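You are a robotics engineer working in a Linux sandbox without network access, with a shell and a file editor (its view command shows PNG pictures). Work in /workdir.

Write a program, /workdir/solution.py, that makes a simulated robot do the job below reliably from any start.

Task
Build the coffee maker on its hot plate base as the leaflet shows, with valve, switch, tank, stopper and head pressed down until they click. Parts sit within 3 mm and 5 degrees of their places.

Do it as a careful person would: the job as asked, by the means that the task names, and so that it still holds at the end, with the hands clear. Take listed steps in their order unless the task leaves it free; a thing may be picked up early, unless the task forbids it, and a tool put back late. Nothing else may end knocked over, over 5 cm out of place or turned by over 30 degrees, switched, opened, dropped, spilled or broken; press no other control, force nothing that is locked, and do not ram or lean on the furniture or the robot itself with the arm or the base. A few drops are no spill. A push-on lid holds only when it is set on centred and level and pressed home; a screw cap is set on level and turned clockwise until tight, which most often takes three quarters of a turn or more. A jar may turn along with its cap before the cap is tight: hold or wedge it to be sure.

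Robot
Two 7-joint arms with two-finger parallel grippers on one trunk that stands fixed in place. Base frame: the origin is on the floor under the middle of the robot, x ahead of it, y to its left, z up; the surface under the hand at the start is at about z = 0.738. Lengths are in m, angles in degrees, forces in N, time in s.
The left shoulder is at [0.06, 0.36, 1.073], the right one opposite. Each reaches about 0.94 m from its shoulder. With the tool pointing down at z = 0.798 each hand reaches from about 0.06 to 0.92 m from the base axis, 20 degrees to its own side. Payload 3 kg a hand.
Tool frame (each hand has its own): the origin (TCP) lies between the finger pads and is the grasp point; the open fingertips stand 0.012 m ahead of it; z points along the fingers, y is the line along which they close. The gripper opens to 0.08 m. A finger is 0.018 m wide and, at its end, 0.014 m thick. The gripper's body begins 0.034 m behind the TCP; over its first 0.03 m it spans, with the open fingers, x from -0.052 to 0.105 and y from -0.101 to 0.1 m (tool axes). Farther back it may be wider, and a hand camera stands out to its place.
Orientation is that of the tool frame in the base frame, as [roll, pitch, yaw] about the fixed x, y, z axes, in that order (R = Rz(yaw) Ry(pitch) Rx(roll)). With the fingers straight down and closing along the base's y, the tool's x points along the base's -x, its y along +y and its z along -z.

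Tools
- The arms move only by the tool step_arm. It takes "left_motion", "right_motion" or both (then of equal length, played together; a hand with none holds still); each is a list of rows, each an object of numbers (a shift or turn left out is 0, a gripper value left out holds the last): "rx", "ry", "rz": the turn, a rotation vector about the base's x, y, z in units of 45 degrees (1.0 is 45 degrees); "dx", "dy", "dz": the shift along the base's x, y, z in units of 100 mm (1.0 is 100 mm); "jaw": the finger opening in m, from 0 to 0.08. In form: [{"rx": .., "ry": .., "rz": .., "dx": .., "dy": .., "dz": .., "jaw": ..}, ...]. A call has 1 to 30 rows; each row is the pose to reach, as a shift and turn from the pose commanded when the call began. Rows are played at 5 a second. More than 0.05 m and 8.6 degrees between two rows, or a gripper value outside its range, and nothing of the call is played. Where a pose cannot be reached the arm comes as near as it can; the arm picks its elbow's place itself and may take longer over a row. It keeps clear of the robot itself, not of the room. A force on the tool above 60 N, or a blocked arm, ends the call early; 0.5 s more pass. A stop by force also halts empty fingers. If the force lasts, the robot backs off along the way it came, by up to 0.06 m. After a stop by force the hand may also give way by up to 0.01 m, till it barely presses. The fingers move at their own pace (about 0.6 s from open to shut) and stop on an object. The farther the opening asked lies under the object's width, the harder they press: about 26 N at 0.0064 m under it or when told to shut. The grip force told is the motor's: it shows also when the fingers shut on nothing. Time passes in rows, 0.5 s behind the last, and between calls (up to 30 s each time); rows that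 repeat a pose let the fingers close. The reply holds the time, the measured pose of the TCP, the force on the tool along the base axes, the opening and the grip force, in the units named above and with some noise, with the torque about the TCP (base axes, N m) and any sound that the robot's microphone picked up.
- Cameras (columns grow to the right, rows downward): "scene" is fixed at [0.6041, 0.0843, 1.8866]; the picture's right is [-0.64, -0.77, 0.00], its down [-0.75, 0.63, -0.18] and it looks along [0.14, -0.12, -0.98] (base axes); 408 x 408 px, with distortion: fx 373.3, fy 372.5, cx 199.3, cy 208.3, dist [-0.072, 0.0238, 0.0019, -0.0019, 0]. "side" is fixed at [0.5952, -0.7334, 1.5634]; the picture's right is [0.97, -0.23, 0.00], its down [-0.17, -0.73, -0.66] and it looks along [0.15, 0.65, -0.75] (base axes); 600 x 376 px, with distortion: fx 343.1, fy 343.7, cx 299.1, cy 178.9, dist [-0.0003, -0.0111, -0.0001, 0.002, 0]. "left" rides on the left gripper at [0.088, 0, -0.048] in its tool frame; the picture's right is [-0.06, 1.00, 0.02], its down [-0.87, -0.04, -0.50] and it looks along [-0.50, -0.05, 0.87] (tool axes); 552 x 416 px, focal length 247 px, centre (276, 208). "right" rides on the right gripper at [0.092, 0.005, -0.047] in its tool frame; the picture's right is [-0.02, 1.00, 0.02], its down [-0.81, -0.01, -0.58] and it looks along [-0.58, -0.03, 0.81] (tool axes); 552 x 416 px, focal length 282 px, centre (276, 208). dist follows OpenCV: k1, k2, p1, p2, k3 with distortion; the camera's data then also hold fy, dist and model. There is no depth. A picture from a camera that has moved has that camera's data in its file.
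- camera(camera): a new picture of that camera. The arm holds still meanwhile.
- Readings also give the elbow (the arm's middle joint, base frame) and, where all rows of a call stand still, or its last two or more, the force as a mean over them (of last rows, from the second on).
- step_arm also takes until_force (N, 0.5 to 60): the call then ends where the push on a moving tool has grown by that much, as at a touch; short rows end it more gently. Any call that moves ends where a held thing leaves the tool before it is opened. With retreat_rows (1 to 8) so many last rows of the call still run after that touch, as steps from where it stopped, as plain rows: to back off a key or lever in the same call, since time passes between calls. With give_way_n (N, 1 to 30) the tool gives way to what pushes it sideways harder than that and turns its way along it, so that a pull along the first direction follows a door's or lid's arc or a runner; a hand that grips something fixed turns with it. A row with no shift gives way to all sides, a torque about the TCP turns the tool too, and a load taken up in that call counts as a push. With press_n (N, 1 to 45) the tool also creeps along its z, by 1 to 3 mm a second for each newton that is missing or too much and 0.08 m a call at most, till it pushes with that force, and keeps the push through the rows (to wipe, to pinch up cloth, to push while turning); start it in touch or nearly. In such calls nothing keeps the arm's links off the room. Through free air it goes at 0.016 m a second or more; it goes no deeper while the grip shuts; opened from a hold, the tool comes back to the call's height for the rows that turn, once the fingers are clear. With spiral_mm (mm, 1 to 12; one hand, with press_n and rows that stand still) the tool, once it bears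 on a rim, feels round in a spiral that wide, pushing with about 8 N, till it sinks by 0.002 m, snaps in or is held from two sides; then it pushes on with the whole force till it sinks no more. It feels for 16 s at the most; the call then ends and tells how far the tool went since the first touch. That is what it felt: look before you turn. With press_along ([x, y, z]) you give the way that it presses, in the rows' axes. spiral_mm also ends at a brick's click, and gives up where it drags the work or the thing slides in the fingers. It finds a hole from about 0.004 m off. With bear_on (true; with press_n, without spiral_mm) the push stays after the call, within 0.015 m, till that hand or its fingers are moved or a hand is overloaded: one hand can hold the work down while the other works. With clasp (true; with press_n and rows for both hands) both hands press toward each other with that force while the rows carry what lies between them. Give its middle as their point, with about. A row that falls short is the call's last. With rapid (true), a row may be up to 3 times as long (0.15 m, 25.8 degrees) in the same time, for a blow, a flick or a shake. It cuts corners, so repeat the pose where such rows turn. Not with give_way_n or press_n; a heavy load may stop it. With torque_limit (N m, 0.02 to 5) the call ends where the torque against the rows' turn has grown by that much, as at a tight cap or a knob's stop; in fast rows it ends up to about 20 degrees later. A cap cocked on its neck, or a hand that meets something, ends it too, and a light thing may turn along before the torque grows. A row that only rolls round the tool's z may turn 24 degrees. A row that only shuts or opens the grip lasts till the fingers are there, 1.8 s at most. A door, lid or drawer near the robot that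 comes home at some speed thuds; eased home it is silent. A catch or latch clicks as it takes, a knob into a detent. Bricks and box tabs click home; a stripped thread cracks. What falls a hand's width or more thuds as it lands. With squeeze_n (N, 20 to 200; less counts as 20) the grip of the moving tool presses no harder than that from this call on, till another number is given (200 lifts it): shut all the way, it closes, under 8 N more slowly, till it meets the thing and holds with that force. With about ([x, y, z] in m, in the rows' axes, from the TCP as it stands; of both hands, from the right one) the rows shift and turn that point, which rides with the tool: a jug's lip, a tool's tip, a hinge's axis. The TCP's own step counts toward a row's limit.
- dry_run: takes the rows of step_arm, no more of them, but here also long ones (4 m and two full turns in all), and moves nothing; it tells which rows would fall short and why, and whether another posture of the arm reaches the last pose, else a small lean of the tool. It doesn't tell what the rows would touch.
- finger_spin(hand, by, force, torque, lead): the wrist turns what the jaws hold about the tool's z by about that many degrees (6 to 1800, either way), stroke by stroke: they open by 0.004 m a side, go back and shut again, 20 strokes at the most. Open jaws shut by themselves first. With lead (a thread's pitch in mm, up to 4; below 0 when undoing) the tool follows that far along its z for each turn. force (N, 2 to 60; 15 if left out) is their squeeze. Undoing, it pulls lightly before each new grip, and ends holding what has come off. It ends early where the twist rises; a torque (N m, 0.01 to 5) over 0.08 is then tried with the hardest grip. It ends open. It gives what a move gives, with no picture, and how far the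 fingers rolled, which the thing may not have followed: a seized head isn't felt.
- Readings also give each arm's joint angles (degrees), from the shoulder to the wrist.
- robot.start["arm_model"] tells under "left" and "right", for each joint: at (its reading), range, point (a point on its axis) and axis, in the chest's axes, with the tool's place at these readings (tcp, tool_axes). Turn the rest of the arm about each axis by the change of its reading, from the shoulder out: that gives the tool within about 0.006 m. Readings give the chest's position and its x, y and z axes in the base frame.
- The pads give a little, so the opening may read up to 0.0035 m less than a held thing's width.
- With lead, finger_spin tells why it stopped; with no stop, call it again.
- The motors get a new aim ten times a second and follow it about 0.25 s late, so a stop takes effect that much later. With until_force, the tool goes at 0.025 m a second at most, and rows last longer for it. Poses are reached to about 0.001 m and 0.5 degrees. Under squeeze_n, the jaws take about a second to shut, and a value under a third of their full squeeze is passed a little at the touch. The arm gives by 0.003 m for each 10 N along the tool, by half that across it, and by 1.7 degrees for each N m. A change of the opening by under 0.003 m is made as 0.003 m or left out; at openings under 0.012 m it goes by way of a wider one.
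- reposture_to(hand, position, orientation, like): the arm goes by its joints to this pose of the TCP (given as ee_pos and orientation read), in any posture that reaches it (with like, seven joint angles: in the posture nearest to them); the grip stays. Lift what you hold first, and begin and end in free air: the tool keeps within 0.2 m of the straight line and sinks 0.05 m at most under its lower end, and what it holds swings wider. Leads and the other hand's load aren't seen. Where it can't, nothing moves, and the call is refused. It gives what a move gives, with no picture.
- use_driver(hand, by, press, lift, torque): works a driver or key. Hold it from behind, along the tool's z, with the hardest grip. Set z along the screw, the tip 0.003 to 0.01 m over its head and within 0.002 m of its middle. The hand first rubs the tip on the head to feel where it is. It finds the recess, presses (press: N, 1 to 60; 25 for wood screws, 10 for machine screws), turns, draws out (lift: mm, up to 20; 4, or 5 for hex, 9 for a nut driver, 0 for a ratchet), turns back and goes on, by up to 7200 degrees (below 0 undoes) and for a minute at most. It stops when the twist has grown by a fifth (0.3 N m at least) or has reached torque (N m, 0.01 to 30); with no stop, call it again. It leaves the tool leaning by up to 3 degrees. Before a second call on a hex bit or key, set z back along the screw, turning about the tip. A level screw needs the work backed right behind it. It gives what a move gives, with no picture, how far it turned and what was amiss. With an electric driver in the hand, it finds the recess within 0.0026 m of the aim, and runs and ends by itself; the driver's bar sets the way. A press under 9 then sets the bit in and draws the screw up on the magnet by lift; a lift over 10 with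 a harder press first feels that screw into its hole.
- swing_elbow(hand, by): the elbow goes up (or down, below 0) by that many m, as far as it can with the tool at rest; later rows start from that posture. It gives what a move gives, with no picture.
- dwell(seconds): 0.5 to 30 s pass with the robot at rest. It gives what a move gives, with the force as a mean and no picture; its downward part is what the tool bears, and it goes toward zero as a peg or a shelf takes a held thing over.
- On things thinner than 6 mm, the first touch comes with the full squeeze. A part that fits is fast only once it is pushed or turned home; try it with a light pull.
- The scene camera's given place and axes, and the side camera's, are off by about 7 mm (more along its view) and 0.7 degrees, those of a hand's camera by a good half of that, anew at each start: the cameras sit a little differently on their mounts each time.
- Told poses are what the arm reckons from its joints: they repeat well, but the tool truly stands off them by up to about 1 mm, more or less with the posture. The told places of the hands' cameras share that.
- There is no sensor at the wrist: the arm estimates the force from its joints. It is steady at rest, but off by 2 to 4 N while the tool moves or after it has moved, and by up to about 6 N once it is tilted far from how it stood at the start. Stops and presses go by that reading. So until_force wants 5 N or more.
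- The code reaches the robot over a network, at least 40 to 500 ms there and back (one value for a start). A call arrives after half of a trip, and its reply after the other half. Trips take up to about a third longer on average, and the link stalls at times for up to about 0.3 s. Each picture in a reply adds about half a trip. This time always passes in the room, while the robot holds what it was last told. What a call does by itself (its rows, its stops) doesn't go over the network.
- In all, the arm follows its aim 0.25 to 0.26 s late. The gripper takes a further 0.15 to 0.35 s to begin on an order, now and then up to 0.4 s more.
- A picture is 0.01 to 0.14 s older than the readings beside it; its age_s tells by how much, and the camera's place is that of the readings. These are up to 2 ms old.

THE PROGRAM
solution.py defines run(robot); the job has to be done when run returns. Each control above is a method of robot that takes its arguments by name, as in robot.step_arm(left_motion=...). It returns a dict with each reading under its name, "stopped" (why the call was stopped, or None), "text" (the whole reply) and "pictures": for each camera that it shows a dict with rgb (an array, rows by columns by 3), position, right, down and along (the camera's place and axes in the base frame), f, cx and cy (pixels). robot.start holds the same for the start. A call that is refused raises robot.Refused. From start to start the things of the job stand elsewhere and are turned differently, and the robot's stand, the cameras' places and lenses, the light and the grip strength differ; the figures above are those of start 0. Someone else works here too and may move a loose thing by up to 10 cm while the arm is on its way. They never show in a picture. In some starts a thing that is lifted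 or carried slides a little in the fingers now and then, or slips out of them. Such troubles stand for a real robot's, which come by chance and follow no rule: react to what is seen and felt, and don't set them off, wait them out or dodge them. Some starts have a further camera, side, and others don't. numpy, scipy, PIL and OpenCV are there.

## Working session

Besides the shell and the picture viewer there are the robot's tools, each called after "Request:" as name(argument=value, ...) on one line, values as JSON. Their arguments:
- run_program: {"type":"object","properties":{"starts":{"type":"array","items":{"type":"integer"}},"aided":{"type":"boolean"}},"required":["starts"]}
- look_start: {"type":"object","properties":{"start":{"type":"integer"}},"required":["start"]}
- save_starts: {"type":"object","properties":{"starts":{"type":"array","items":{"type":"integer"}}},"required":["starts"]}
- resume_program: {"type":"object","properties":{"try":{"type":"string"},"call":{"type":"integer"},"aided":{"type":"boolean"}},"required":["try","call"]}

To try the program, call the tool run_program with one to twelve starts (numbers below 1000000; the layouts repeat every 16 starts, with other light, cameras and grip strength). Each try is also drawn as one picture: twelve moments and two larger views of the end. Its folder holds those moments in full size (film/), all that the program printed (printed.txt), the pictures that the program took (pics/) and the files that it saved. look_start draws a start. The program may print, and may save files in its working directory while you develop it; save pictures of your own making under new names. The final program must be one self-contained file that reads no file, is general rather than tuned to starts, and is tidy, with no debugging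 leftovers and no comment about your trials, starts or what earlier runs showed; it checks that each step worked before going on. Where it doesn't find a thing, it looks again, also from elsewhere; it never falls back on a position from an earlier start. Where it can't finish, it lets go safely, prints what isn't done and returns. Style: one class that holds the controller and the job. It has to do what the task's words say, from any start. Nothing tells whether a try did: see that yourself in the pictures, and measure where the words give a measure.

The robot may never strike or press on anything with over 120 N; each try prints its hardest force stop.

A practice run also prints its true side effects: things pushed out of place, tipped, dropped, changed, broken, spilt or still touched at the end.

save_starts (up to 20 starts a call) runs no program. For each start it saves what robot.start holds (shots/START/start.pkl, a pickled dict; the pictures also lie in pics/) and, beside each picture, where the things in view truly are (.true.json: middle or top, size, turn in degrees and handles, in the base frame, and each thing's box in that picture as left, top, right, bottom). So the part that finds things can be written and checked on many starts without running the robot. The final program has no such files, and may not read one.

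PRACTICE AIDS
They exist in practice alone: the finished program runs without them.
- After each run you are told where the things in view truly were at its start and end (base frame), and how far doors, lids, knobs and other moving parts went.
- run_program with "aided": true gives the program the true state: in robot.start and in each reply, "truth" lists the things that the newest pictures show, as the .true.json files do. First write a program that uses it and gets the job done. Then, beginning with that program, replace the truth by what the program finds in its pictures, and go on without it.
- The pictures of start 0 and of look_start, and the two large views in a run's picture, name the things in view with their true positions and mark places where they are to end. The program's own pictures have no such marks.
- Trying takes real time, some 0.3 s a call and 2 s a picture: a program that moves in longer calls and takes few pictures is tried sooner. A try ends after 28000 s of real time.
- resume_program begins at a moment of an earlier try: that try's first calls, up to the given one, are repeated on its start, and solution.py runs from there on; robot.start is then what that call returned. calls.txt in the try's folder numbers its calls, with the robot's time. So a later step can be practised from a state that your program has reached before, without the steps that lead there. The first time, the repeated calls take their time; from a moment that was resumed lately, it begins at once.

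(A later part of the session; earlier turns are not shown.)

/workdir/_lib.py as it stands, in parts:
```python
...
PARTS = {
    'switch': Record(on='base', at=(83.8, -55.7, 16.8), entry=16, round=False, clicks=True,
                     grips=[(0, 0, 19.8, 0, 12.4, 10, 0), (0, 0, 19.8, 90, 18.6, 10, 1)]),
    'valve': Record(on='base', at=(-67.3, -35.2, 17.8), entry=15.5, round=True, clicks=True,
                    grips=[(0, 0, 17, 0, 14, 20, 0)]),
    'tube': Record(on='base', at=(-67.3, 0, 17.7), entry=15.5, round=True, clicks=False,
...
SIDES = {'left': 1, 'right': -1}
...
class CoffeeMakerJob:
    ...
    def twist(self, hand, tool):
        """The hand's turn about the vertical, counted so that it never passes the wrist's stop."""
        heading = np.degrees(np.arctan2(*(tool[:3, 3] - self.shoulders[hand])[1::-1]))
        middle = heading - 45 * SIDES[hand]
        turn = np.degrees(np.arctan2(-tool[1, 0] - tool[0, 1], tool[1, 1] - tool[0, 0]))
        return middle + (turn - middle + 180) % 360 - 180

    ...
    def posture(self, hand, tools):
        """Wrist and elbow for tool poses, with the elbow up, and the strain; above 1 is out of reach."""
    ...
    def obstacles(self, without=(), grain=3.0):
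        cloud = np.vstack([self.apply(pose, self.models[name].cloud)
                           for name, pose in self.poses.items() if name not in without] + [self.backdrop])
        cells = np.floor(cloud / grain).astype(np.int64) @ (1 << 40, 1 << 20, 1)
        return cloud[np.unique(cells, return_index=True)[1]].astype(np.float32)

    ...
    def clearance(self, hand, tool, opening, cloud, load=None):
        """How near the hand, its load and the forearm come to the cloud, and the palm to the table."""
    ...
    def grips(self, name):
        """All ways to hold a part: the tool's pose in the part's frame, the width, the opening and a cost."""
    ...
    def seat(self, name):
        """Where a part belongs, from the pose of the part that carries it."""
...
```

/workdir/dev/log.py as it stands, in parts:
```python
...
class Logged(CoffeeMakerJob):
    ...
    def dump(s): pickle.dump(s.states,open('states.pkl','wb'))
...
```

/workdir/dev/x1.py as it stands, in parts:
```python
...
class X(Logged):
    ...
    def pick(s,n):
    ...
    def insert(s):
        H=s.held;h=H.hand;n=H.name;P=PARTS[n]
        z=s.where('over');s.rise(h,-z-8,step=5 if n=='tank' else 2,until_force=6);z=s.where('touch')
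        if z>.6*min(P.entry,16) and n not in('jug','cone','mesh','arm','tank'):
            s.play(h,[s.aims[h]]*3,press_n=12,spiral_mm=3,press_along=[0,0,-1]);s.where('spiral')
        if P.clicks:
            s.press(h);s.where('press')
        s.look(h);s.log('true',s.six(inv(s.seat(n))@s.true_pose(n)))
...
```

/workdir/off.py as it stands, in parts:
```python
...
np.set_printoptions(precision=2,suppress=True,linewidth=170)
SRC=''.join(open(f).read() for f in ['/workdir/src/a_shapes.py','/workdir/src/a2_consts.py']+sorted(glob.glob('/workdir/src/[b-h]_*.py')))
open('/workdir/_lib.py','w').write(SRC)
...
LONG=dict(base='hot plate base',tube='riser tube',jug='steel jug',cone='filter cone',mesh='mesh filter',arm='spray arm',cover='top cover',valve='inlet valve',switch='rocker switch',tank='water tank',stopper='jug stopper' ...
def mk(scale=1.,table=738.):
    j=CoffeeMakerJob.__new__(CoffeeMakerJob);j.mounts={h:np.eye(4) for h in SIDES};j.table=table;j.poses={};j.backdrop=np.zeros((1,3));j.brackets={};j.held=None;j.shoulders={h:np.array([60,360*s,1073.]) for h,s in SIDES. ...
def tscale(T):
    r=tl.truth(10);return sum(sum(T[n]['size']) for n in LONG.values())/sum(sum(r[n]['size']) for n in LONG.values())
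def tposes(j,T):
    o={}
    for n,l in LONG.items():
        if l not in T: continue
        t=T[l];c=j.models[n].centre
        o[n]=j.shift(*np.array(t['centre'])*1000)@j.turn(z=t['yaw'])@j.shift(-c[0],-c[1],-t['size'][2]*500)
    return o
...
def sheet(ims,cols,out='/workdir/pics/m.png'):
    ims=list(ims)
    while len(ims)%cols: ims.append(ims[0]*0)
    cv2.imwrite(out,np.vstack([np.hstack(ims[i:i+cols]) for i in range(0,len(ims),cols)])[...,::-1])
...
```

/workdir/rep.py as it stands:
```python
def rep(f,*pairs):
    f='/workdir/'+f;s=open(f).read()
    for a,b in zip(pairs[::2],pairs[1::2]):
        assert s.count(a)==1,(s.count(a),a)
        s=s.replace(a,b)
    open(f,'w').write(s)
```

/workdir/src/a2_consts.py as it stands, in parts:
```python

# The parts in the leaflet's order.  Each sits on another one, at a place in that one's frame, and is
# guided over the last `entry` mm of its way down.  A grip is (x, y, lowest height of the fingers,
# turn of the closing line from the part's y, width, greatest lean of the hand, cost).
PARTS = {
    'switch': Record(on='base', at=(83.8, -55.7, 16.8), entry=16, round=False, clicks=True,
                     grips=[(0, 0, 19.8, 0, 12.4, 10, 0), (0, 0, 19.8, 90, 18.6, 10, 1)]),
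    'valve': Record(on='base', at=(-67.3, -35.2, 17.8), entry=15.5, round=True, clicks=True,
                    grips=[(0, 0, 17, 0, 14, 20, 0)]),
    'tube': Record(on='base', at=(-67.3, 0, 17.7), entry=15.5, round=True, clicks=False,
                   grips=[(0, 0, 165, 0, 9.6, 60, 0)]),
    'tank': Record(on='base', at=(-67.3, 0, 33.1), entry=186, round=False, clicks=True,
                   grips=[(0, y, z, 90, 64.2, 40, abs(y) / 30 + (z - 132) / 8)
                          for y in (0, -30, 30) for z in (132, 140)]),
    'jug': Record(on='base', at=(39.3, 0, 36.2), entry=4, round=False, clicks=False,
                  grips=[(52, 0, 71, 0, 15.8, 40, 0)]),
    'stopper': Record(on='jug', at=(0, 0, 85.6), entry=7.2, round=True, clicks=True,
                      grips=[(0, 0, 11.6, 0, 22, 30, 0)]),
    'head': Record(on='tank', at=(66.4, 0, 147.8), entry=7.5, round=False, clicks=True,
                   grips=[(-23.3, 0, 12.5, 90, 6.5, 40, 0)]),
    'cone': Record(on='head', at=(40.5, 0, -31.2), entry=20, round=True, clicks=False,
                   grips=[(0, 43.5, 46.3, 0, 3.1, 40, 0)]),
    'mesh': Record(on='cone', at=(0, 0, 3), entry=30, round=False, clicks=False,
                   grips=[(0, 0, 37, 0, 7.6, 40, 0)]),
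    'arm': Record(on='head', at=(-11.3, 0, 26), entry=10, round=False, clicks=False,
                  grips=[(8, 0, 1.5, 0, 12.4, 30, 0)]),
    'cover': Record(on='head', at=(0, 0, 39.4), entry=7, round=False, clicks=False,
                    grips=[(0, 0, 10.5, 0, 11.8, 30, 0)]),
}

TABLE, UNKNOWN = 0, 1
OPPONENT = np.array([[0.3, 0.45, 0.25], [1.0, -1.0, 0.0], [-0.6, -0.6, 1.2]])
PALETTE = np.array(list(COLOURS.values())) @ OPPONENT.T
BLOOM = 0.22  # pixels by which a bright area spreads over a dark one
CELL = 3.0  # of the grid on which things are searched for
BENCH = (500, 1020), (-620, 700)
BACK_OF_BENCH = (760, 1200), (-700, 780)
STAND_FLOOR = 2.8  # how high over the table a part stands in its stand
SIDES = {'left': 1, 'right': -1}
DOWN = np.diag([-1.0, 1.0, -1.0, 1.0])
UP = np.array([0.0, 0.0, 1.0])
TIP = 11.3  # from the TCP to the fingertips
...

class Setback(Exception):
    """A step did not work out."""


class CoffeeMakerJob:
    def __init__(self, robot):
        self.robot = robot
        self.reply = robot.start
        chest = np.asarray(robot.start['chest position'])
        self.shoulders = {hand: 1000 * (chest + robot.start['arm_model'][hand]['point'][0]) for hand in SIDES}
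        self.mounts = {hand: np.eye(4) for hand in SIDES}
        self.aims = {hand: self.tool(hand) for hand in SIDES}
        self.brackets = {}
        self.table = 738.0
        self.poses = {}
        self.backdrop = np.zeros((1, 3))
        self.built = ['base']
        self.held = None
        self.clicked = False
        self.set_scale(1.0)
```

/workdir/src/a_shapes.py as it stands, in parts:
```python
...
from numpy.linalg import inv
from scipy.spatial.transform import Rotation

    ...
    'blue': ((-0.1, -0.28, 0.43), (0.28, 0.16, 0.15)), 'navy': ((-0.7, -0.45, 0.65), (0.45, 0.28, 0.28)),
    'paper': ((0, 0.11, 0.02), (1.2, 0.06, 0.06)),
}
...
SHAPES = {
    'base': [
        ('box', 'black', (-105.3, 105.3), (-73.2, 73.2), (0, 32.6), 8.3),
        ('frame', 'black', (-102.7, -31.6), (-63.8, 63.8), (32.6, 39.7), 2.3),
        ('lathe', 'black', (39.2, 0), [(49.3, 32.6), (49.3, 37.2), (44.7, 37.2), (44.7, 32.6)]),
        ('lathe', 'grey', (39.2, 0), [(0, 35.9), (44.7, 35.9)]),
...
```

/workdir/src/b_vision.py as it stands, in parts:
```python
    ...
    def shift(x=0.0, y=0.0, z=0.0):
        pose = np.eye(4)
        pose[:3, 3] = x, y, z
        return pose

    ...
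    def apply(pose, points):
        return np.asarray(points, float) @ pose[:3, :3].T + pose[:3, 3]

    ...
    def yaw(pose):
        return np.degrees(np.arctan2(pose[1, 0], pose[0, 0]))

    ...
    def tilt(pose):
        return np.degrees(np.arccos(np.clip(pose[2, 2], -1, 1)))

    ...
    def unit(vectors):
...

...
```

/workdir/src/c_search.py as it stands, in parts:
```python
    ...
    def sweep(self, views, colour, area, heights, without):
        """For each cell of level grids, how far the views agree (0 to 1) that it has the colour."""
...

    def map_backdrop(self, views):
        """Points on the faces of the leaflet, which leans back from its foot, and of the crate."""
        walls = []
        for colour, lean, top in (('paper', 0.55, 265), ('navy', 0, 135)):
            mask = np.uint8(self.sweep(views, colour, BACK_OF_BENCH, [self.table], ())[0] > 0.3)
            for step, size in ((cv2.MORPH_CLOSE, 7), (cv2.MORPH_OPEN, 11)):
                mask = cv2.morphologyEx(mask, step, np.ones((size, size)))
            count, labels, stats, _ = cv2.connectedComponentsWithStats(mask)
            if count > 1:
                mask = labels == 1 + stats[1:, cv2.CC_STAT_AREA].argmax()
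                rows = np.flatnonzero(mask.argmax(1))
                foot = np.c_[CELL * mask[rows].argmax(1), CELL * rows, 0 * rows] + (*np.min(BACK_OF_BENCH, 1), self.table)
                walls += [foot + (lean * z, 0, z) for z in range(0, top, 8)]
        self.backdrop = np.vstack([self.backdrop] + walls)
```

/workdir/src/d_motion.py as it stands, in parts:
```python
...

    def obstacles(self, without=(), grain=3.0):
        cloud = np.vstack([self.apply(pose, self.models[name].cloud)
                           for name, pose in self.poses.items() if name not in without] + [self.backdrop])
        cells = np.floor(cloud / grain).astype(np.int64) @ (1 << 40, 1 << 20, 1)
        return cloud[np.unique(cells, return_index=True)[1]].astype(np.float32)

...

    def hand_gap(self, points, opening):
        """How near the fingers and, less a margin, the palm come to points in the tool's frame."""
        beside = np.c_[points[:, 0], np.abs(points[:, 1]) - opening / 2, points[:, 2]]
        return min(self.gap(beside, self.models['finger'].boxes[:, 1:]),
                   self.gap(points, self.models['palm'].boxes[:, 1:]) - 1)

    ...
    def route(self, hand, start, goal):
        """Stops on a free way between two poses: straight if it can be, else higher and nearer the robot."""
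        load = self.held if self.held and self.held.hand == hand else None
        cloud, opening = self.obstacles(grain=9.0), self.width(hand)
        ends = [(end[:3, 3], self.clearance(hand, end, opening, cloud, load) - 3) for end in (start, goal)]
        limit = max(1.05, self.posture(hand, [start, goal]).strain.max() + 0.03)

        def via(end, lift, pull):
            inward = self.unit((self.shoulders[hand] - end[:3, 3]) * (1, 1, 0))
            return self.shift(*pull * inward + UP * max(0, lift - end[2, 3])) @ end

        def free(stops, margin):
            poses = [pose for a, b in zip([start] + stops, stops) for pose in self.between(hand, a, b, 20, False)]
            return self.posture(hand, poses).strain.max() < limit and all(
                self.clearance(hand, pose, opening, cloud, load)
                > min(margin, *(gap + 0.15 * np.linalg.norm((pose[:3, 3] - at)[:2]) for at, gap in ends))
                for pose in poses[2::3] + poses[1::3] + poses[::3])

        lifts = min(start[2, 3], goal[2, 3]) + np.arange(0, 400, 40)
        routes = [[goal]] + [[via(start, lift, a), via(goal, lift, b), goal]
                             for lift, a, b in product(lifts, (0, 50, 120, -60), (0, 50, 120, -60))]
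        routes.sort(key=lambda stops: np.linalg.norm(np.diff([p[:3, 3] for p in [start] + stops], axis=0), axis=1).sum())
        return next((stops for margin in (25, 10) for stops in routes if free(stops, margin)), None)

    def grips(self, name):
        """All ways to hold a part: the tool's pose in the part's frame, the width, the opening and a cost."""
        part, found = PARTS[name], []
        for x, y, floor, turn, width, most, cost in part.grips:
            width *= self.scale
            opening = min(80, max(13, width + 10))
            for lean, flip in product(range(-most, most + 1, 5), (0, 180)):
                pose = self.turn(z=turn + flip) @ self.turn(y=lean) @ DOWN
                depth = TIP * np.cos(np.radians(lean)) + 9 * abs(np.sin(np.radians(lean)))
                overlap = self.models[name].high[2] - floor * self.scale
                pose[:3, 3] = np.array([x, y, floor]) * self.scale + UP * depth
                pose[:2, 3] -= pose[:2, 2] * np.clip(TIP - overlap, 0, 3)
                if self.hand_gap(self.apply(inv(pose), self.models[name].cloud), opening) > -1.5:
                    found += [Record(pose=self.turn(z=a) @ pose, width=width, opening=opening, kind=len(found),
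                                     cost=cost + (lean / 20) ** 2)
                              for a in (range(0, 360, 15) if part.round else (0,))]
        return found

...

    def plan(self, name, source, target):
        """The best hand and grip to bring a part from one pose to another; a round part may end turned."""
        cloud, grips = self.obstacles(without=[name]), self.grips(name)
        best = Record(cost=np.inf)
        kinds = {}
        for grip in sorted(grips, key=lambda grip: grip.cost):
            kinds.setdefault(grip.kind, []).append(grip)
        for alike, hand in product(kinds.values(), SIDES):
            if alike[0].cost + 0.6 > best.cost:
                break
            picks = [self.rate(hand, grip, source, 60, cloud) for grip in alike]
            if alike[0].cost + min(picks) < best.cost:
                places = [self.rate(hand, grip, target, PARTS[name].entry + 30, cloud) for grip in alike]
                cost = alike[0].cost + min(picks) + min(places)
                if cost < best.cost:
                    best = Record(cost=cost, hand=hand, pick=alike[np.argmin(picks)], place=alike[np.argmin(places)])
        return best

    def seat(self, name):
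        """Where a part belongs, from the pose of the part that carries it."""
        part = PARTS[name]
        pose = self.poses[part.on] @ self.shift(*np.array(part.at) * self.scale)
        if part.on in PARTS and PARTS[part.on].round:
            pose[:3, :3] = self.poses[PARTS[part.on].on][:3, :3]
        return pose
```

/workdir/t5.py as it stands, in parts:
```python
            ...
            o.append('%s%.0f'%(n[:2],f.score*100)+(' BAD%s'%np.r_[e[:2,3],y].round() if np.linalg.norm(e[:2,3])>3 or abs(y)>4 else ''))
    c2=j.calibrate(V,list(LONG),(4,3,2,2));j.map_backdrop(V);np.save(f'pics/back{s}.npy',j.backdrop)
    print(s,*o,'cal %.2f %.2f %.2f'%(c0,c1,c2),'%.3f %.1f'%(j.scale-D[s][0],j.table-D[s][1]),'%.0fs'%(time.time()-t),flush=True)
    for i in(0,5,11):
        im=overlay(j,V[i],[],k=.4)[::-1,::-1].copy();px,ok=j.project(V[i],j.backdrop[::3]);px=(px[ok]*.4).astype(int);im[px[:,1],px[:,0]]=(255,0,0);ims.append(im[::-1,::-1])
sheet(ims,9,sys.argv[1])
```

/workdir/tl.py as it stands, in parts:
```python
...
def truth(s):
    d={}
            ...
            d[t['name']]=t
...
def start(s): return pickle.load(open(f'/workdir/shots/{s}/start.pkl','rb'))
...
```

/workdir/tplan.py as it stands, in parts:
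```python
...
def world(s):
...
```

```bash
cd /workdir && export OMP_NUM_THREADS=1; cat > t9.py <<'E'
from tplan import *
def best(j,n,pose,lift,cloud):
    r=[]
    for g in j.grips(n):
        for h in SIDES:
            tools=[j.shift(z=z)@pose@g.pose for z in(0,lift)];st=j.posture(h,tools).strain.max()
            gap=min(j.clearance(h,t,g.opening,cloud) for t in tools) if st<1.3 else -99
            r.append((min(gap,10)/10-4*max(0,st-.9),h[0],round(st,2),round(float(gap),1),round(180-j.tilt(tools[0])),round(j.twist(h,tools[0]))))
    return [' '.join(map(str,max(q for q in r if q[1]==h)[1:])) for h in 'lr']
for s,n in[(0,'switch'),(3,'switch'),(4,'switch'),(9,'switch'),(11,'switch'),(1,'jug'),(2,'jug'),(5,'jug'),(14,'jug'),(3,'head'),(4,'head'),(1,'mesh'),(7,'mesh')]:
    j=world(s)
    for m in PARTS:
        if m==n: break
        j.poses[m]=j.seat(m)
    c=j.obstacles([n]);print(s,n,best(j,n,j.poses[n],60,c),best(j,n,j.seat(n),PARTS[n].entry+30,c))
E
python3 t9.py
```

```text
0 switch ['l 1.76 -99.0 10 -25', 'r 0.48 -3.1 10 155'] ['l 0.62 2.1 10 -29', 'r 0.6 2.1 10 151']
3 switch ['l 1.53 -99.0 10 -40', 'r 0.66 -4.2 10 140'] ['l 0.29 2.0 10 -13', 'r 0.84 2.0 10 167']
4 switch ['l 1.14 -4.1 10 -233', 'r 0.19 -4.1 10 127'] ['l 0.13 2.1 10 12', 'r 0.54 2.1 10 192']
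9 switch ['l 0.31 12.6 10 -83', 'r 1.12 9.4 5 -83'] ['l 0.6 2.1 10 15', 'r 0.65 2.1 10 15']
11 switch ['l 0.94 1.0 10 11', 'r 0.61 1.0 10 11'] ['l 0.27 2.1 10 10', 'r 0.53 2.1 10 190']
1 jug ['l 0.95 28.9 40 -248', 'r 1.25 39.0 0 112'] ['l 0.8 13.7 30 111', 'r 0.89 39.0 15 111']
2 jug ['l 2.83 -99.0 40 101', 'r 1.95 -99.0 5 101'] ['l 1.09 39.0 5 -234', 'r 0.82 39.0 30 126']
5 jug ['l 2.09 -99.0 40 90', 'r 1.3 -99.0 40 90'] ['l 0.86 39.0 5 76', 'r 0.75 39.0 30 -104']
14 jug ['l 1.29 19.2 40 -232', 'r 1.86 -99.0 40 128'] ['l 0.79 39.0 40 -74', 'r 0.88 21.9 10 -74']
3 head ['l 1.23 39.0 25 -149', 'r 4.25 -99.0 30 31'] ['l 0.8 4.2 5 -13', 'r 0.08 4.2 5 167']
4 head ['l 1.03 6.2 25 -14', 'r 5.8 -99.0 30 -14'] ['l 0.0 4.1 5 12', 'r 0.73 4.1 5 192']
1 mesh ['l 1.46 -99.0 40 88', 'r 0.85 39.0 0 -92'] ['l 0.0 7.4 0 -69', 'r 1.01 -2.9 30 111']
7 mesh ['l 1.87 -99.0 40 -53', 'r 1.17 15.3 20 127'] ['l 0.22 7.4 0 -95', 'r 0.76 7.4 0 85']
```

```bash
cd /workdir && grep -n -A44 "===== head" runs/011_start10/log.txt | cut -c1-170 | grep -v cam | sed 's/^[0-9]*-//; s/ q .*{/ {/; s/ q [-0-9 ]*$//' | tail -32; grep -h -B1 -A2 "spiral_mm" runs/009_start10/log.txt | cut -c1-420 | head -16
```

```text
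pre 0.93 477 [0.1 0.5 -0.0 -0.0 -0.0 -0.0]
  #224 step l 3 [0.0 0.0 0.0]  -> [805.6 486.5 785.5] F [-2.2 0.3 1.9] w16.5 g0
  #225 step l 3 [0.5 -0.1 -3.0]  -> [806.4 486.4 782.1] F [-1.3 1.3 1.6] w16.5 g0
  #226 step l 7 [0.0 0.0 -19.5] {'until_force': 8} -> [806.0 486.2 763.1] F [-0.4 1.1 0.9] w16.5 g0
  #227 step l 3 [0.1 -0.1 -2.7] {'until_force': 8} -> [806.1 486.8 761.4] F [0.3 0.3 1.3] w16.5 g0 {'stopped': 'TOUCH', 'stopped in row 3 (left hand)'
at [0.0 0.8 -1.0 0.1 -0.2 0.3]
  #228 step l 3 [0.0 0.0 0.0]  -> [806.5 487.1 761.5] F [-0.0 0.4 1.4] w6.9 g34
width 6.8999999999999995 6.49732674503134
  #229 step l 8 [0.0 0.0 60.0]  -> [806.3 486.9 821.3] F [-1.9 1.8 -0.7] w6.9 g34
inhand 0.98 288 [-0.3 0.0 0.3 -0.2 0.0 0.2]
  #231 step l 30 [-155.3 -405.1 159.4]  -> [650.8 82.0 980.7] F [-2.0 -1.3 0.9] w6.9 g34
machine 0.74 419 [1.3 1.1 -0.0 0.0 -0.0 0.2]
inhand 0.91 257 [0.0 -0.0 -0.1 0.0 0.1 0.0]
  #233 step l 6 [1.0 -1.3 -20.1]  -> [652.1 80.5 960.8] F [-1.5 1.7 1.9] w6.9 g34
machine 0.69 412 [0.3 -0.0 -0.0 0.0 -0.0 0.1]
inhand 0.96 260 [-0.0 0.0 0.1 -0.0 -0.1 -0.0]
  #235 step l 3 [-0.1 -0.3 -2.3] {'until_force': 8} -> [652.1 80.4 958.1] F [-0.8 0.9 1.1] w6.9 g34
  #236 step l 3 [-0.1 -0.8 -2.1] {'until_force': 8} -> [651.4 79.8 956.7] F [-1.4 0.4 -0.5] w6.9 g34
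  #237 step l 3 [0.3 -0.4 -2.7] {'until_force': 8} -> [651.8 79.4 954.0] F [-2.2 0.2 -1.7] w6.9 g34
over [-0.1 -0.2 10.7 -0.1 -0.0 -0.1] False
  #238 step l 13 [0.0 0.0 -18.7] {'until_force': 6} -> [652.0 79.8 946.2] F [-1.6 1.1 -1.2] w6.9 g34 {'stopped': 'TOUCH', 'stopped in row 8 (left hand
touch [-0.6 0.0 2.8 -0.1 0.1 -0.1] False
  #239 step l 7 [-0.7 0.3 -5.0]  -> [651.9 79.7 943.5] F [-3.0 2.0 3.8] w6.9 g34
  #240 step l 7 [-0.8 0.4 -5.0]  -> [651.8 79.6 943.2] F [-1.2 2.4 11.6] w6.9 g34
  #241 step l 7 [-0.6 0.5 -5.0]  -> [651.9 79.9 942.5] F [-0.1 2.1 19.3] w6.9 g34 {'heard': 'snap'}
  #242 step l 5 [2.1 -1.2 11.2]  -> [652.0 79.9 942.5] F [-1.4 1.5 1.3] w6.9 g34
press [-0.6 0.0 -0.8 0.1 -0.0 -0.4] True
true [-1.1 -0.9 -0.5 0.0 0.0 -0.5]
  #244 step l 3 [0.0 0.0 0.0]  -> [652.7 79.1 942.6] F [-2.1 1.4 1.4] w16.8 g0
  #245 step l 7 [0.0 0.0 40.0]  -> [652.2 79.1 982.1] F [-0.1 -0.6 0.2] w16.8 g0
  #246 step l 3 [0.0 0.0 0.0]  -> [652.1 79.1 981.9] F [-0.1 -0.6 0.1] w70.5 g0
  #248 step l 5 [-1.4 61.1 9.1]  -> [650.6 140.6 991.6] F [-1.5 -0.1 0.5] w70.5 g0
touch [0.5 -0.6 16.0 -0.1 0.2 0.1] False
  #45 step l 3 [0.0 0.0 0.0] {'press_n': 12, 'spiral_mm': 3, 'press_along': [0, 0, -1]} -> [594.3 -31.9 794.1] F [-1.1 4.1 8.4] w17.7 g34 q -1 108 -24 21 59 {'stopped': 'it sank and bears again, or is held from two sides', 'the left tool went since the first touch': [-0.003, -0.0005, -0.0067], 'stopped in row 3 (left hand)': 'it sank and bears again, or is held from two sides; the commanded pose is now the measured o
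spiral [0.9 -3.4 9.3 -0.5 0.2 -0.3] False
  #46 step l 6 [-0.3 0.3 -2.9]  -> [594.3 -31.9 794.1] F [-1.8 3.0 6.5] w17.7 g34 q -1 108 -24 21 59 
--
touch [0.2 0.4 14.3 0.0 -0.2 0.3] False
  #85 step l 3 [0.0 0.0 0.0] {'press_n': 12, 'spiral_mm': 3, 'press_along': [0, 0, -1]} -> [616.7 122.4 788.5] F [-1.2 1.2 8.3] w13.5 g34 q 10 108 -6 40 26 {'stopped': 'it sank and bears again, or is held from two sides', 'the left tool went since the first touch': [-0.0008, -0.0001, -0.008], 'stopped in row 3 (left hand)': 'it sank and bears again, or is held from two sides; the commanded pose is now the measured on
spiral [0.1 -0.6 6.5 -0.1 0.1 0.2] False
  #86 step l 6 [-0.4 0.2 -2.9]  -> [616.7 122.3 788.5] F [-2.7 2.6 7.3] w13.5 g34 q 10 108 -6 40 26 
```

```bash
cd /workdir && export OMP_NUM_THREADS=1; python3 - <<'E'
from rep import rep
s=open('src/a2_consts.py').read()
a=s.index("# The parts in");b=s.index("TABLE, UNKNOWN")
s=s[:a]+'''# The parts in the leaflet's order.  Each sits on another one, at a place in that one's frame, and is
# guided over the last `entry` mm of its way down; `tight` ones may have to be felt into their hole.
# A grip is (x, y, lowest height of the fingers, turn of the closing line from the part's y, width,
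# greatest lean of the hand, cost); a ROUGH one serves only to shift the part on the table.
# A part that clicks has a `push`: (height, turn, opening) for the fingertips to press on it.
ROUGH = 50
RIM = [(np.cos(a), np.sin(a), np.degrees(a) - 90) for a in np.radians([45, 70, 95, 120, 145, 215, 240, 265, 290, 315])]
PARTS = {
    'switch': Record(on='base', at=(83.8, -55.7, 16.8), entry=16, round=False, tight=True, push=(27.8, 0, 0),
                     grips=[(0, 0, 19.8, 0, 12.4, 10, 0), (0, 0, 19.8, 90, 18.6, 10, 1)]),
    'valve': Record(on='base', at=(-67.3, -35.2, 17.8), entry=15.5, round=True, tight=True, push=(32.9, 0, 0),
                    grips=[(0, 0, 17, 0, 14, 20, 0)]),
    'tube': Record(on='base', at=(-67.3, 0, 17.7), entry=15.5, round=True, tight=True, push=None,
                   grips=[(0, 0, 165, 0, 9.6, 60, 0)]),
    'tank': Record(on='base', at=(-67.3, 0, 33.1), entry=186, round=False, tight=True, push=(155.8, 90, 52),
                   grips=[(0, y, z, 90, 64.2, 40, abs(y) / 30 + (z - 132) / 8)
                          for y in (0, -30, 30) for z in (132, 140)]),
    'jug': Record(on='base', at=(39.3, 0, 36.2), entry=4, round=False, tight=False, push=None,
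                  grips=[(52, 0, 71, 0, 15.8, 40, 0)] + [(35.5 * x, 35.5 * y, 80.5, a, 4.7, 35, 4) for x, y, a in RIM]),
    'stopper': Record(on='jug', at=(0, 0, 85.6), entry=7.2, round=True, tight=True, push=(22.5, 0, 0),
                      grips=[(0, 0, 11.6, 0, 22, 30, 0)]),
    'head': Record(on='tank', at=(66.4, 0, 147.8), entry=8, round=False, tight=True, push=(46.3, 0, 0),
                   grips=[(-23.3, 0, 12.5, 90, 6.5, 40, 0), (-23.3, 0, 20, 90, 6.5, 40, 2)]
                   + [(x, y, 24, 90, 2.2, 45, ROUGH) for x in (-98, 98) for y in (-25, 0, 25)]
                   + [(0, y, 24, 0, 2.2, 40, ROUGH) for y in (-61.4, 61.4)]),
    'cone': Record(on='head', at=(40.5, 0, -31.2), entry=42, round=True, tight=False, push=None,
                   grips=[(0, 43.5, 46.3, 0, 3.1, 40, 0)]),
    'mesh': Record(on='cone', at=(0, 0, 3), entry=53, round=False, tight=False, push=None,
                   grips=[(0, 0, 37, 0, 7.6, 40, 0)] + [(38.7 * x, 38.7 * y, 38, a, 3.6, 40, ROUGH) for x, y, a in RIM]),
    'arm': Record(on='head', at=(-10.4, 0, 26.4), entry=11.5, round=False, tight=False, push=None,
                  grips=[(-32, 0, 1.5, 0, 12.4, 30, 0), (8, 0, 1.5, 0, 12.4, 40, ROUGH)]),
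    'cover': Record(on='head', at=(0, 0, 39.4), entry=7, round=False, tight=True, push=None,
                    grips=[(0, 0, 10.5, 0, 11.8, 30, 0)]),
}
SEARCH_ORDER = ['cover', 'tank', 'stopper', 'cone', 'mesh', 'tube', 'valve', 'switch', 'arm', 'head', 'jug']

# Where the right hand goes to look over the bench: x, y, z, twist and lean.  The left one mirrors it.
SURVEY = [(680, -220, 1050, -70, 0), (600, -340, 1080, 0, 15), (620, -80, 1030, 0, 10),
          (700, -140, 1030, 90, 0), (700, -60, 1030, 175, -20), (760, -340, 1060, 175, -25)]

'''+s[b:]
s=s.replace('''class Setback(Exception):
    """A step did not work out."""


''','').replace("        self.held = None\n","        self.lost = {}\n        self.room = None\n        self.held = None\n")
s=s.replace("BENCH = (500, 1020), (-620, 700)","BENCH = (500, 1020), (-620, 740)",1).replace("SIDES =","FOUND = 0.45  # the share of a thing's edges that has to be seen\nTRIES = 8\nSIDES =")
open('src/a2_consts.py','w').write(s)
s=open('src/d_motion.py').read().replace('Setback','RuntimeError');open('src/d_motion.py','w').write(s)
rep('src/d_motion.py',"def hand_gap(self, points, opening):","def hand_gap(self, points, opening, margin=3):","boxes[:, 1:]) - 1)","boxes[:, 1:]) - margin)",
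"cloud), opening) > -1.5","cloud), opening, 1) > -1.5",
"def plan(self, name, source, target):","def plan(self, name, source, target, rough=False, without=None):",
"cloud, grips = self.obstacles(without=[name]), self.grips(name)","cloud = self.obstacles(without=[name, without])\n        grips = [grip for grip in self.grips(name) if rough or grip.cost < ROUGH]",
"PARTS[name].entry + 30, cloud)","60 if rough else PARTS[name].entry + 30, cloud)",
"for lean, flip in product(range(-most, most + 1, 5), (0, 180)):","for lean, flip in product(range(-most, most + 1, 5), (0,) if part.round and not y else (0, 180)):",
'''    def seat(self, name):''','''    def vantage(self, hand, point, distance, views):
        """A free pose nearby from which the hand's camera sees a point, and from another side than in the views."""
        eye, cloud, options = inv(np.median(self.brackets[hand], axis=0)), self.obstacles(grain=9.0), []
        seen = [self.unit(self.eye(view)[:3, 3] - point) for view in views]
        twist = self.twist(hand, self.aims[hand])
        for turn, lean, side, far in product(range(-150, 181, 30), (-30, -15, 0, 15), (-0.4, 0, 0.4), (1, 1.3, 1.7)):
            tool = self.turn(y=lean) @ self.turn(z=twist + turn) @ DOWN
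            tool[:3, 3] = point - self.apply(tool @ eye, np.array([side, 0, 1]) * distance * far)
            sight = self.unit((tool @ eye)[:3, 3] - point)
            novelty = min([0.6] + [np.linalg.norm(sight - other) for other in seen])
            effort = np.linalg.norm((tool - self.aims[hand])[:3, 3]) / 3 + abs(self.twist(hand, tool) - twist) + abs(lean)
            options.append((effort + 150 * far + 40 * abs(side) - 500 * novelty, tool))
        for _, tool in sorted(options, key=lambda option: option[0]):
            if self.posture(hand, tool).strain[0] < 0.85 and self.clearance(hand, tool, 80, cloud) > 30:
                return tool
        raise RuntimeError('no free place to look from')

    def free_spots(self, name, avoid):
        """Poses on the table with room all round the part, the handiest first."""
        model, source = self.models[name], self.poses[name]
        cloud = self.obstacles(without=[name], grain=9.0)[:, :2]
        (x0, x1), (y0, y1) = BENCH
        options = []
        for x, y, turn in product(range(x0, x1, 30), range(y0, y1, 30), (self.yaw(self.seat(name)), self.yaw(source))):
            pose = self.shift(x, y, self.table) @ self.turn(z=turn)
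            outline = self.apply(pose, model.cloud[::7])[:, :2]
            if self.room.find_simplex(outline).min() >= 0:
                local = (cloud - (x, y)) @ pose[:2, :2]
                room = np.linalg.norm(np.maximum(np.maximum(model.low[:2] - local, local - model.high[:2]), 0), axis=1).min()
                if room > 15 and (avoid is None or np.linalg.norm(outline - avoid[:2, 3], axis=1).min() > 115):
                    effort = abs(x - 640) + 0.5 * abs(y) + 0.2 * np.linalg.norm((pose - source)[:2, 3])
                    options.append((effort - 2 * min(room, 70), pose))
        spots = []
        for _, pose in sorted(options, key=lambda option: option[0]):
            if all(np.linalg.norm((pose - spot)[:2] * (100, 100, 0, 1)) > 50 for spot in spots):
                spots.append(pose)
        return spots[:16]

    def detour(self, name):
        """A move on the table, of the part itself or of a neighbour, after which the part can be put in."""
        source, seat = self.poses[name], self.seat(name)
        loose = sorted((other for other in PARTS if other not in self.built and other + ' stand' not in SHAPES),
                       key=lambda other: np.linalg.norm((self.poses[other] - source)[:2, 3]))
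        for other in loose[:4]:
            if other != name and self.plan(name, source, seat, without=other).cost == np.inf:
                continue
            if self.plan(other, self.poses[other], self.poses[other], rough=True).cost == np.inf:
                continue
            for spot in self.free_spots(other, None if other == name else source):
                plan = self.plan(other, self.poses[other], spot, rough=True)
                if plan.cost < np.inf and (other != name or self.plan(name, spot, seat).cost < np.inf):
                    return other, plan, spot
        raise RuntimeError('there is no way to take it')

    def seat(self, name):''')
rep('src/a_shapes.py',"from scipy.spatial.transform","from scipy.spatial import Delaunay\nfrom scipy.spatial.transform")
E
cat > tplan.py <<'E'
from off import *
import os
def world(s):
    T=tl.truth(s);tab=np.mean([T[l]['foot_top_z'][0]*1000 for n,l in LONG.items() if n not in('valve','tube')])
    j=mk(tscale(T),tab);j.poses=tposes(j,T);j.reply=tl.start(s);j.built=['base']
    for n in LONG: j.poses[n][2,3]=tab+2.8*(n in('valve','tube'))
    for n in('valve','tube'): j.poses[n+' stand']=j.poses[n]@j.shift(z=-2.8)
    j.room=Delaunay(np.vstack([j.apply(p,j.models[n].cloud[::9]) for n,p in j.poses.items()])[:,:2])
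    if os.path.exists(f'pics/back{s}.npy'): j.backdrop=np.load(f'pics/back{s}.npy')
    return j
if __name__=='__main__':
  for s in map(int,sys.argv[1:]):
    j=world(s);t=time.time();o=[]
    for n in PARTS:
        p=j.plan(n,j.poses[n],j.seat(n))
        if p.cost==np.inf:
            try:
                m,q,spot=j.detour(n);o.append('[%s %s%.0f->%d,%d]'%(m,q.hand[0],q.cost,*spot[:2,3]));j.poses[m]=spot;p=j.plan(n,j.poses[n],j.seat(n))
            except RuntimeError: pass
        if p.cost<99:
            a,b=j.poses[n]@p.pick.pose,j.seat(n)@p.place.pose
            o.append('%s:%s%.0f/%d'%(n[:2],p.hand[0],p.cost,round(180-j.tilt(a)))+('R' if n=='jug' and p.pick.width<8 else ''))
        else: o.append(n[:3]+':NONE')
        j.poses[n]=j.seat(n);j.built.append(n)
    print(s,*o,'%.0fs'%(time.time()-t),flush=True)
E
python3 tplan.py 0 1 2 3 4 5 6 7 & python3 tplan.py 8 9 10 11 12 13 14 15; wait
```

```text
8 sw:r10/10 va:l10/15 tu:l3/25 ta:l4/10 ju:r2/5 st:r4/5 he:l4/10 co:r7/20 me:r6/0 ar:l4/5 co:l4/15 31s
0 swi:NONE va:l10/0 tu:r8/40 ta:l4/15 ju:r1/0 st:r4/5 he:l5/15 co:r4/0 me:r3/0 ar:r6/15 co:l3/10 43s
9 [switch l7->650,-200] sw:r16/10 va:r15/20 tu:l3/20 ta:l3/15 ju:r3/5 st:r5/10 he:l4/10 co:r4/5 me:r4/0 ar:l4/0 co:l3/10 39s
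1 sw:l9/10 va:l10/10 tu:l3/25 ta:l5/10 ju:r7/20R st:r7/15 he:l5/15 co:r5/15 [mesh r2->680,-170] me:l9/10 ar:l4/10 co:l3/10 60s
10 sw:l9/10 va:l10/5 tu:l4/30 ta:l5/10 ju:r2/0 st:r4/5 he:l3/5 co:r3/0 me:r5/0 ar:r6/5 co:l3/10 39s
2 sw:r10/10 va:l10/5 tu:r8/40 ta:l4/10 ju:r11/30R st:r4/5 he:l4/5 co:r4/10 me:r4/0 ar:r6/0 co:l3/10 38s
11 swi:NONE va:r15/20 tu:l6/35 ta:l5/10 ju:r2/5 st:r5/10 he:l6/20 co:r5/10 me:r8/0 ar:l7/15 co:l3/10 43s
3 [jug r2->830,-170] sw:r12/10 va:l10/5 tu:r4/30 ta:l4/10 ju:r2/10 st:r4/10 [head l53->860,160] he:l6/20 co:r3/0 me:r4/0 ar:r7/5 co:l4/10 50s
12 sw:l9/10 va:l11/10 tu:l6/35 [tank l6->680,-140] ta:l4/15 ju:r2/5 st:r5/5 he:l10/25 co:r4/10 me:r7/0 ar:l5/5 co:l4/10 50s
4 swi:NONE va:l10/5 tu:l8/40 ta:l4/15 ju:r2/5 st:r5/0 he:l20/30 co:r4/5 me:r6/5 ar:l5/10 co:l3/5 41s
13 sw:l10/10 va:l13/10 tu:l3/20 ta:l8/5 ju:r3/10 st:r5/0 he:l3/0 co:r5/10 me:r5/0 ar:l4/0 co:l4/15 43s
5 sw:r11/10 va:l10/15 tu:l3/25 ta:l5/10 ju:r11/20R st:r4/5 he:l4/10 co:r4/10 me:r5/0 ar:l4/5 co:l3/15 35s
14 sw:r11/10 va:l14/0 tu:l2/15 ta:l3/15 [jug l7->800,40] ju:r10/20R st:r5/10 he:l4/5 co:r5/15 me:r12/10 [arm r3->650,-80] ar:l4/5 co:l3/15 50s
6 sw:r10/10 va:l10/0 tu:r6/35 ta:l9/5 ju:r3/15 st:r4/0 he:l8/20 co:r4/0 me:r4/0 ar:r6/5 co:l3/5 42s
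15 sw:r12/10 va:l10/0 tu:r8/40 ta:l4/15 ju:r2/0 st:r4/5 he:l10/25 co:r4/0 me:r5/0 ar:r6/0 co:l3/15 35s
7 sw:l10/10 va:r15/20 tu:l4/25 ta:l7/15 ju:r1/0 st:r4/5 he:l4/10 co:r5/10 [mesh r53->740,-170] me:r5/5 ar:l5/5 co:l3/10 43s
```

```bash
cd /workdir && export OMP_NUM_THREADS=1; python3 - <<'E'
from rep import rep
s=open('src/c_search.py').read()
s=s[:s.index("    def map_backdrop")]+'''    def patch(self, views, colour, area, close):
        """The largest patch of a colour at the table's level, as a grid."""
        mask = np.uint8(self.sweep(views, colour, area, [self.table], ())[0] > 0.3)
        for step, size in ((cv2.MORPH_CLOSE, close), (cv2.MORPH_OPEN, close + 4)):
            mask = cv2.morphologyEx(mask, step, np.ones((size, size)))
        count, labels, stats, _ = cv2.connectedComponentsWithStats(mask)
        return labels == 1 + (stats[1:, cv2.CC_STAT_AREA].argmax() if count > 1 else 0)

    def map_bench(self, views):
        """Notes the table's extent, and the faces of the crate and of the leaflet, which leans back."""
        walls = [np.zeros((1, 3))]
        for colour, lean, top in (('paper', 0.55, 265), ('navy', 0, 135)):
            first = self.patch(views, colour, BACK_OF_BENCH, 7).argmax(1)
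            foot = CELL * np.c_[first, np.arange(len(first))][first > 0] + np.min(BACK_OF_BENCH, axis=1)
            walls += [np.insert(foot + (lean * z, 0), 2, self.table + z, axis=1) for z in range(0, top, 8)]
        self.backdrop = np.vstack(walls)
        bare = cv2.erode(np.uint8(self.patch(views, 'table', BENCH, 3)), np.ones((17, 17)))
        used = [self.apply(pose, self.models[name].cloud[::9])[:, :2] for name, pose in self.poses.items()]
        self.room = ConvexHull(np.vstack(used + [CELL * np.argwhere(bare.T) + np.min(BENCH, axis=1)])).equations
'''
open('src/c_search.py','w').write(s)
rep('src/a_shapes.py',"import Delaunay","import ConvexHull","(1.2, 0.06, 0.06)),","(1.2, 0.06, 0.06)), 'table': ((0, 0, 0), (0.35, 0.035, 0.035)),")
rep('src/a2_consts.py',"for y in (0, -30, 30)","for y in (0, -30, 30, -38, 38)")
rep('src/d_motion.py',"if self.room.find_simplex(outline).min() >= 0:","if (outline @ self.room[:, :2].T + self.room[:, 2]).max() < 0:",
"def free_spots(self, name, avoid):","def free_spots(self, name):","if room > 15 and (avoid is None or np.linalg.norm(outline - avoid[:2, 3], axis=1).min() > 115):","if room > 15:",
"""            for spot in self.free_spots(other, None if other == name else source):
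                plan = self.plan(other, self.poses[other], spot, rough=True)
                if plan.cost < np.inf and (other != name or self.plan(name, spot, seat).cost < np.inf):
                    return other, plan, spot
""","""            for spot in self.free_spots(other):
                if self.plan(name, seat, {**self.poses, other: spot}).cost < np.inf:
                    plan = self.plan(other, spot, self.poses, rough=True)
                    if plan.cost < np.inf:
                        return other, plan, spot
""","self.plan(name, source, seat, without=other)","self.plan(name, seat, {**self.poses, other: np.eye(4)})","self.plan(other, self.poses[other], self.poses[other], rough=True)","self.plan(other, self.poses[other], self.poses, rough=True)",
"def plan(self, name, source, target, rough=False, without=None):","def plan(self, name, target, poses, rough=False):","cloud = self.obstacles(without=[name, without])","source, cloud = poses[name], self.obstacles(poses, without=name, grain=3.0)",
"def obstacles(self, without=(), grain=3.0):","def obstacles(self, poses, without=None, grain=9.0):","in self.poses.items() if name not in without] + [self.backdrop]","in poses.items() if name != without] + [self.backdrop]",
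"cloud, opening = self.obstacles(grain=9.0)","cloud, opening = self.obstacles(self.poses)","self.obstacles(grain=9.0), []","self.obstacles(self.poses), []","self.obstacles(without=[name], grain=9.0)","self.obstacles(self.poses, without=name)",
"bring a part from one pose to another","bring a part to a target")
rep('t5.py',"j.map_backdrop(V);np.save(f'pics/back{s}.npy',j.backdrop)","j.map_bench(V);pickle.dump((j.backdrop,j.room),open(f'pics/back{s}.pkl','wb'))",
"j.backdrop[::3])","np.r_[j.backdrop[::9],[(x,y,j.table) for x in range(400,1100,8) for y in range(-700,800,8) if -9<(j.room@(x,y,1)).max()<0]])","for i in(0,5,11)","for i in(5,11)","sheet(ims,9","sheet(ims,6")
s=open('tplan.py').read().replace("Delaunay(","ConvexHull(").replace("[:,:2])\n","[:,:2]).equations\n").replace(".npy'): j.backdrop=np.load(f'pics/back{s}.npy')",".pkl'): j.backdrop,j.room=pickle.load(open(f'pics/back{s}.pkl','rb'))").replace("j.plan(n,j.poses[n],j.seat(n))","j.plan(n,j.seat(n),j.poses)");open('tplan.py','w').write(s)
E
(python3 t5.py pics/a.png 0 1 2 3 4 5 >/dev/null; python3 tplan.py 0 1 3 4 )& python3 t5.py pics/b.png 6 7 8 11 12 13 >/dev/null;python3 tplan.py 7 11 12 13; wait;python3 mont.py pics/m.png 1 1 0 pics/a.png pics/b.png
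```

```text
7 sw:l10/10 va:r15/20 tu:l4/25 ta:l5/10 ju:r1/0 st:r4/5 he:l4/10 co:r5/10 [mesh r53->740,-170] me:r5/5 ar:l5/5 co:l3/10 45s
0 [jug r2->830,-200] sw:r12/10 va:l10/0 tu:r8/40 ta:l4/10 ju:r2/5 st:r4/5 he:l5/15 co:r4/0 me:r3/0 ar:r6/15 co:l3/10 44s
11 [jug r2->800,-200] sw:r12/10 va:r15/20 tu:l6/35 ta:l4/5 ju:r3/5 st:r5/10 he:l6/20 co:r5/10 me:r8/0 ar:l7/15 co:l3/10 45s
1 sw:l9/10 va:l10/10 tu:l3/25 ta:l3/5 ju:r7/20R st:r7/15 he:l5/15 co:r5/15 [mesh r2->680,-170] me:l9/10 ar:l4/10 co:l3/10 58s
12 sw:l9/10 va:l11/10 tu:l6/35 [tank l6->680,-140] ta:l4/15 ju:r2/5 st:r5/5 he:l10/25 co:r4/10 me:r7/0 ar:l5/5 co:l4/10 58s
3 [jug r2->770,-260] sw:r13/10 va:l10/5 tu:r4/30 ta:l4/10 ju:r2/0 st:r4/10 [head l53->860,160] he:l6/20 co:r3/0 me:r4/0 ar:r7/5 co:l4/10 50s
13 sw:l10/10 va:l13/10 tu:l3/20 ta:l5/0 ju:r3/10 st:r5/0 he:l3/0 co:r5/10 me:r5/0 ar:l4/0 co:l4/15 48s
4 [jug r6->830,-140] sw:r9/10 va:l10/5 tu:l8/40 ta:l4/10 ju:r7/10R st:r5/0 he:l20/30 co:r4/5 me:r6/5 ar:l5/10 co:l3/5 45s
```

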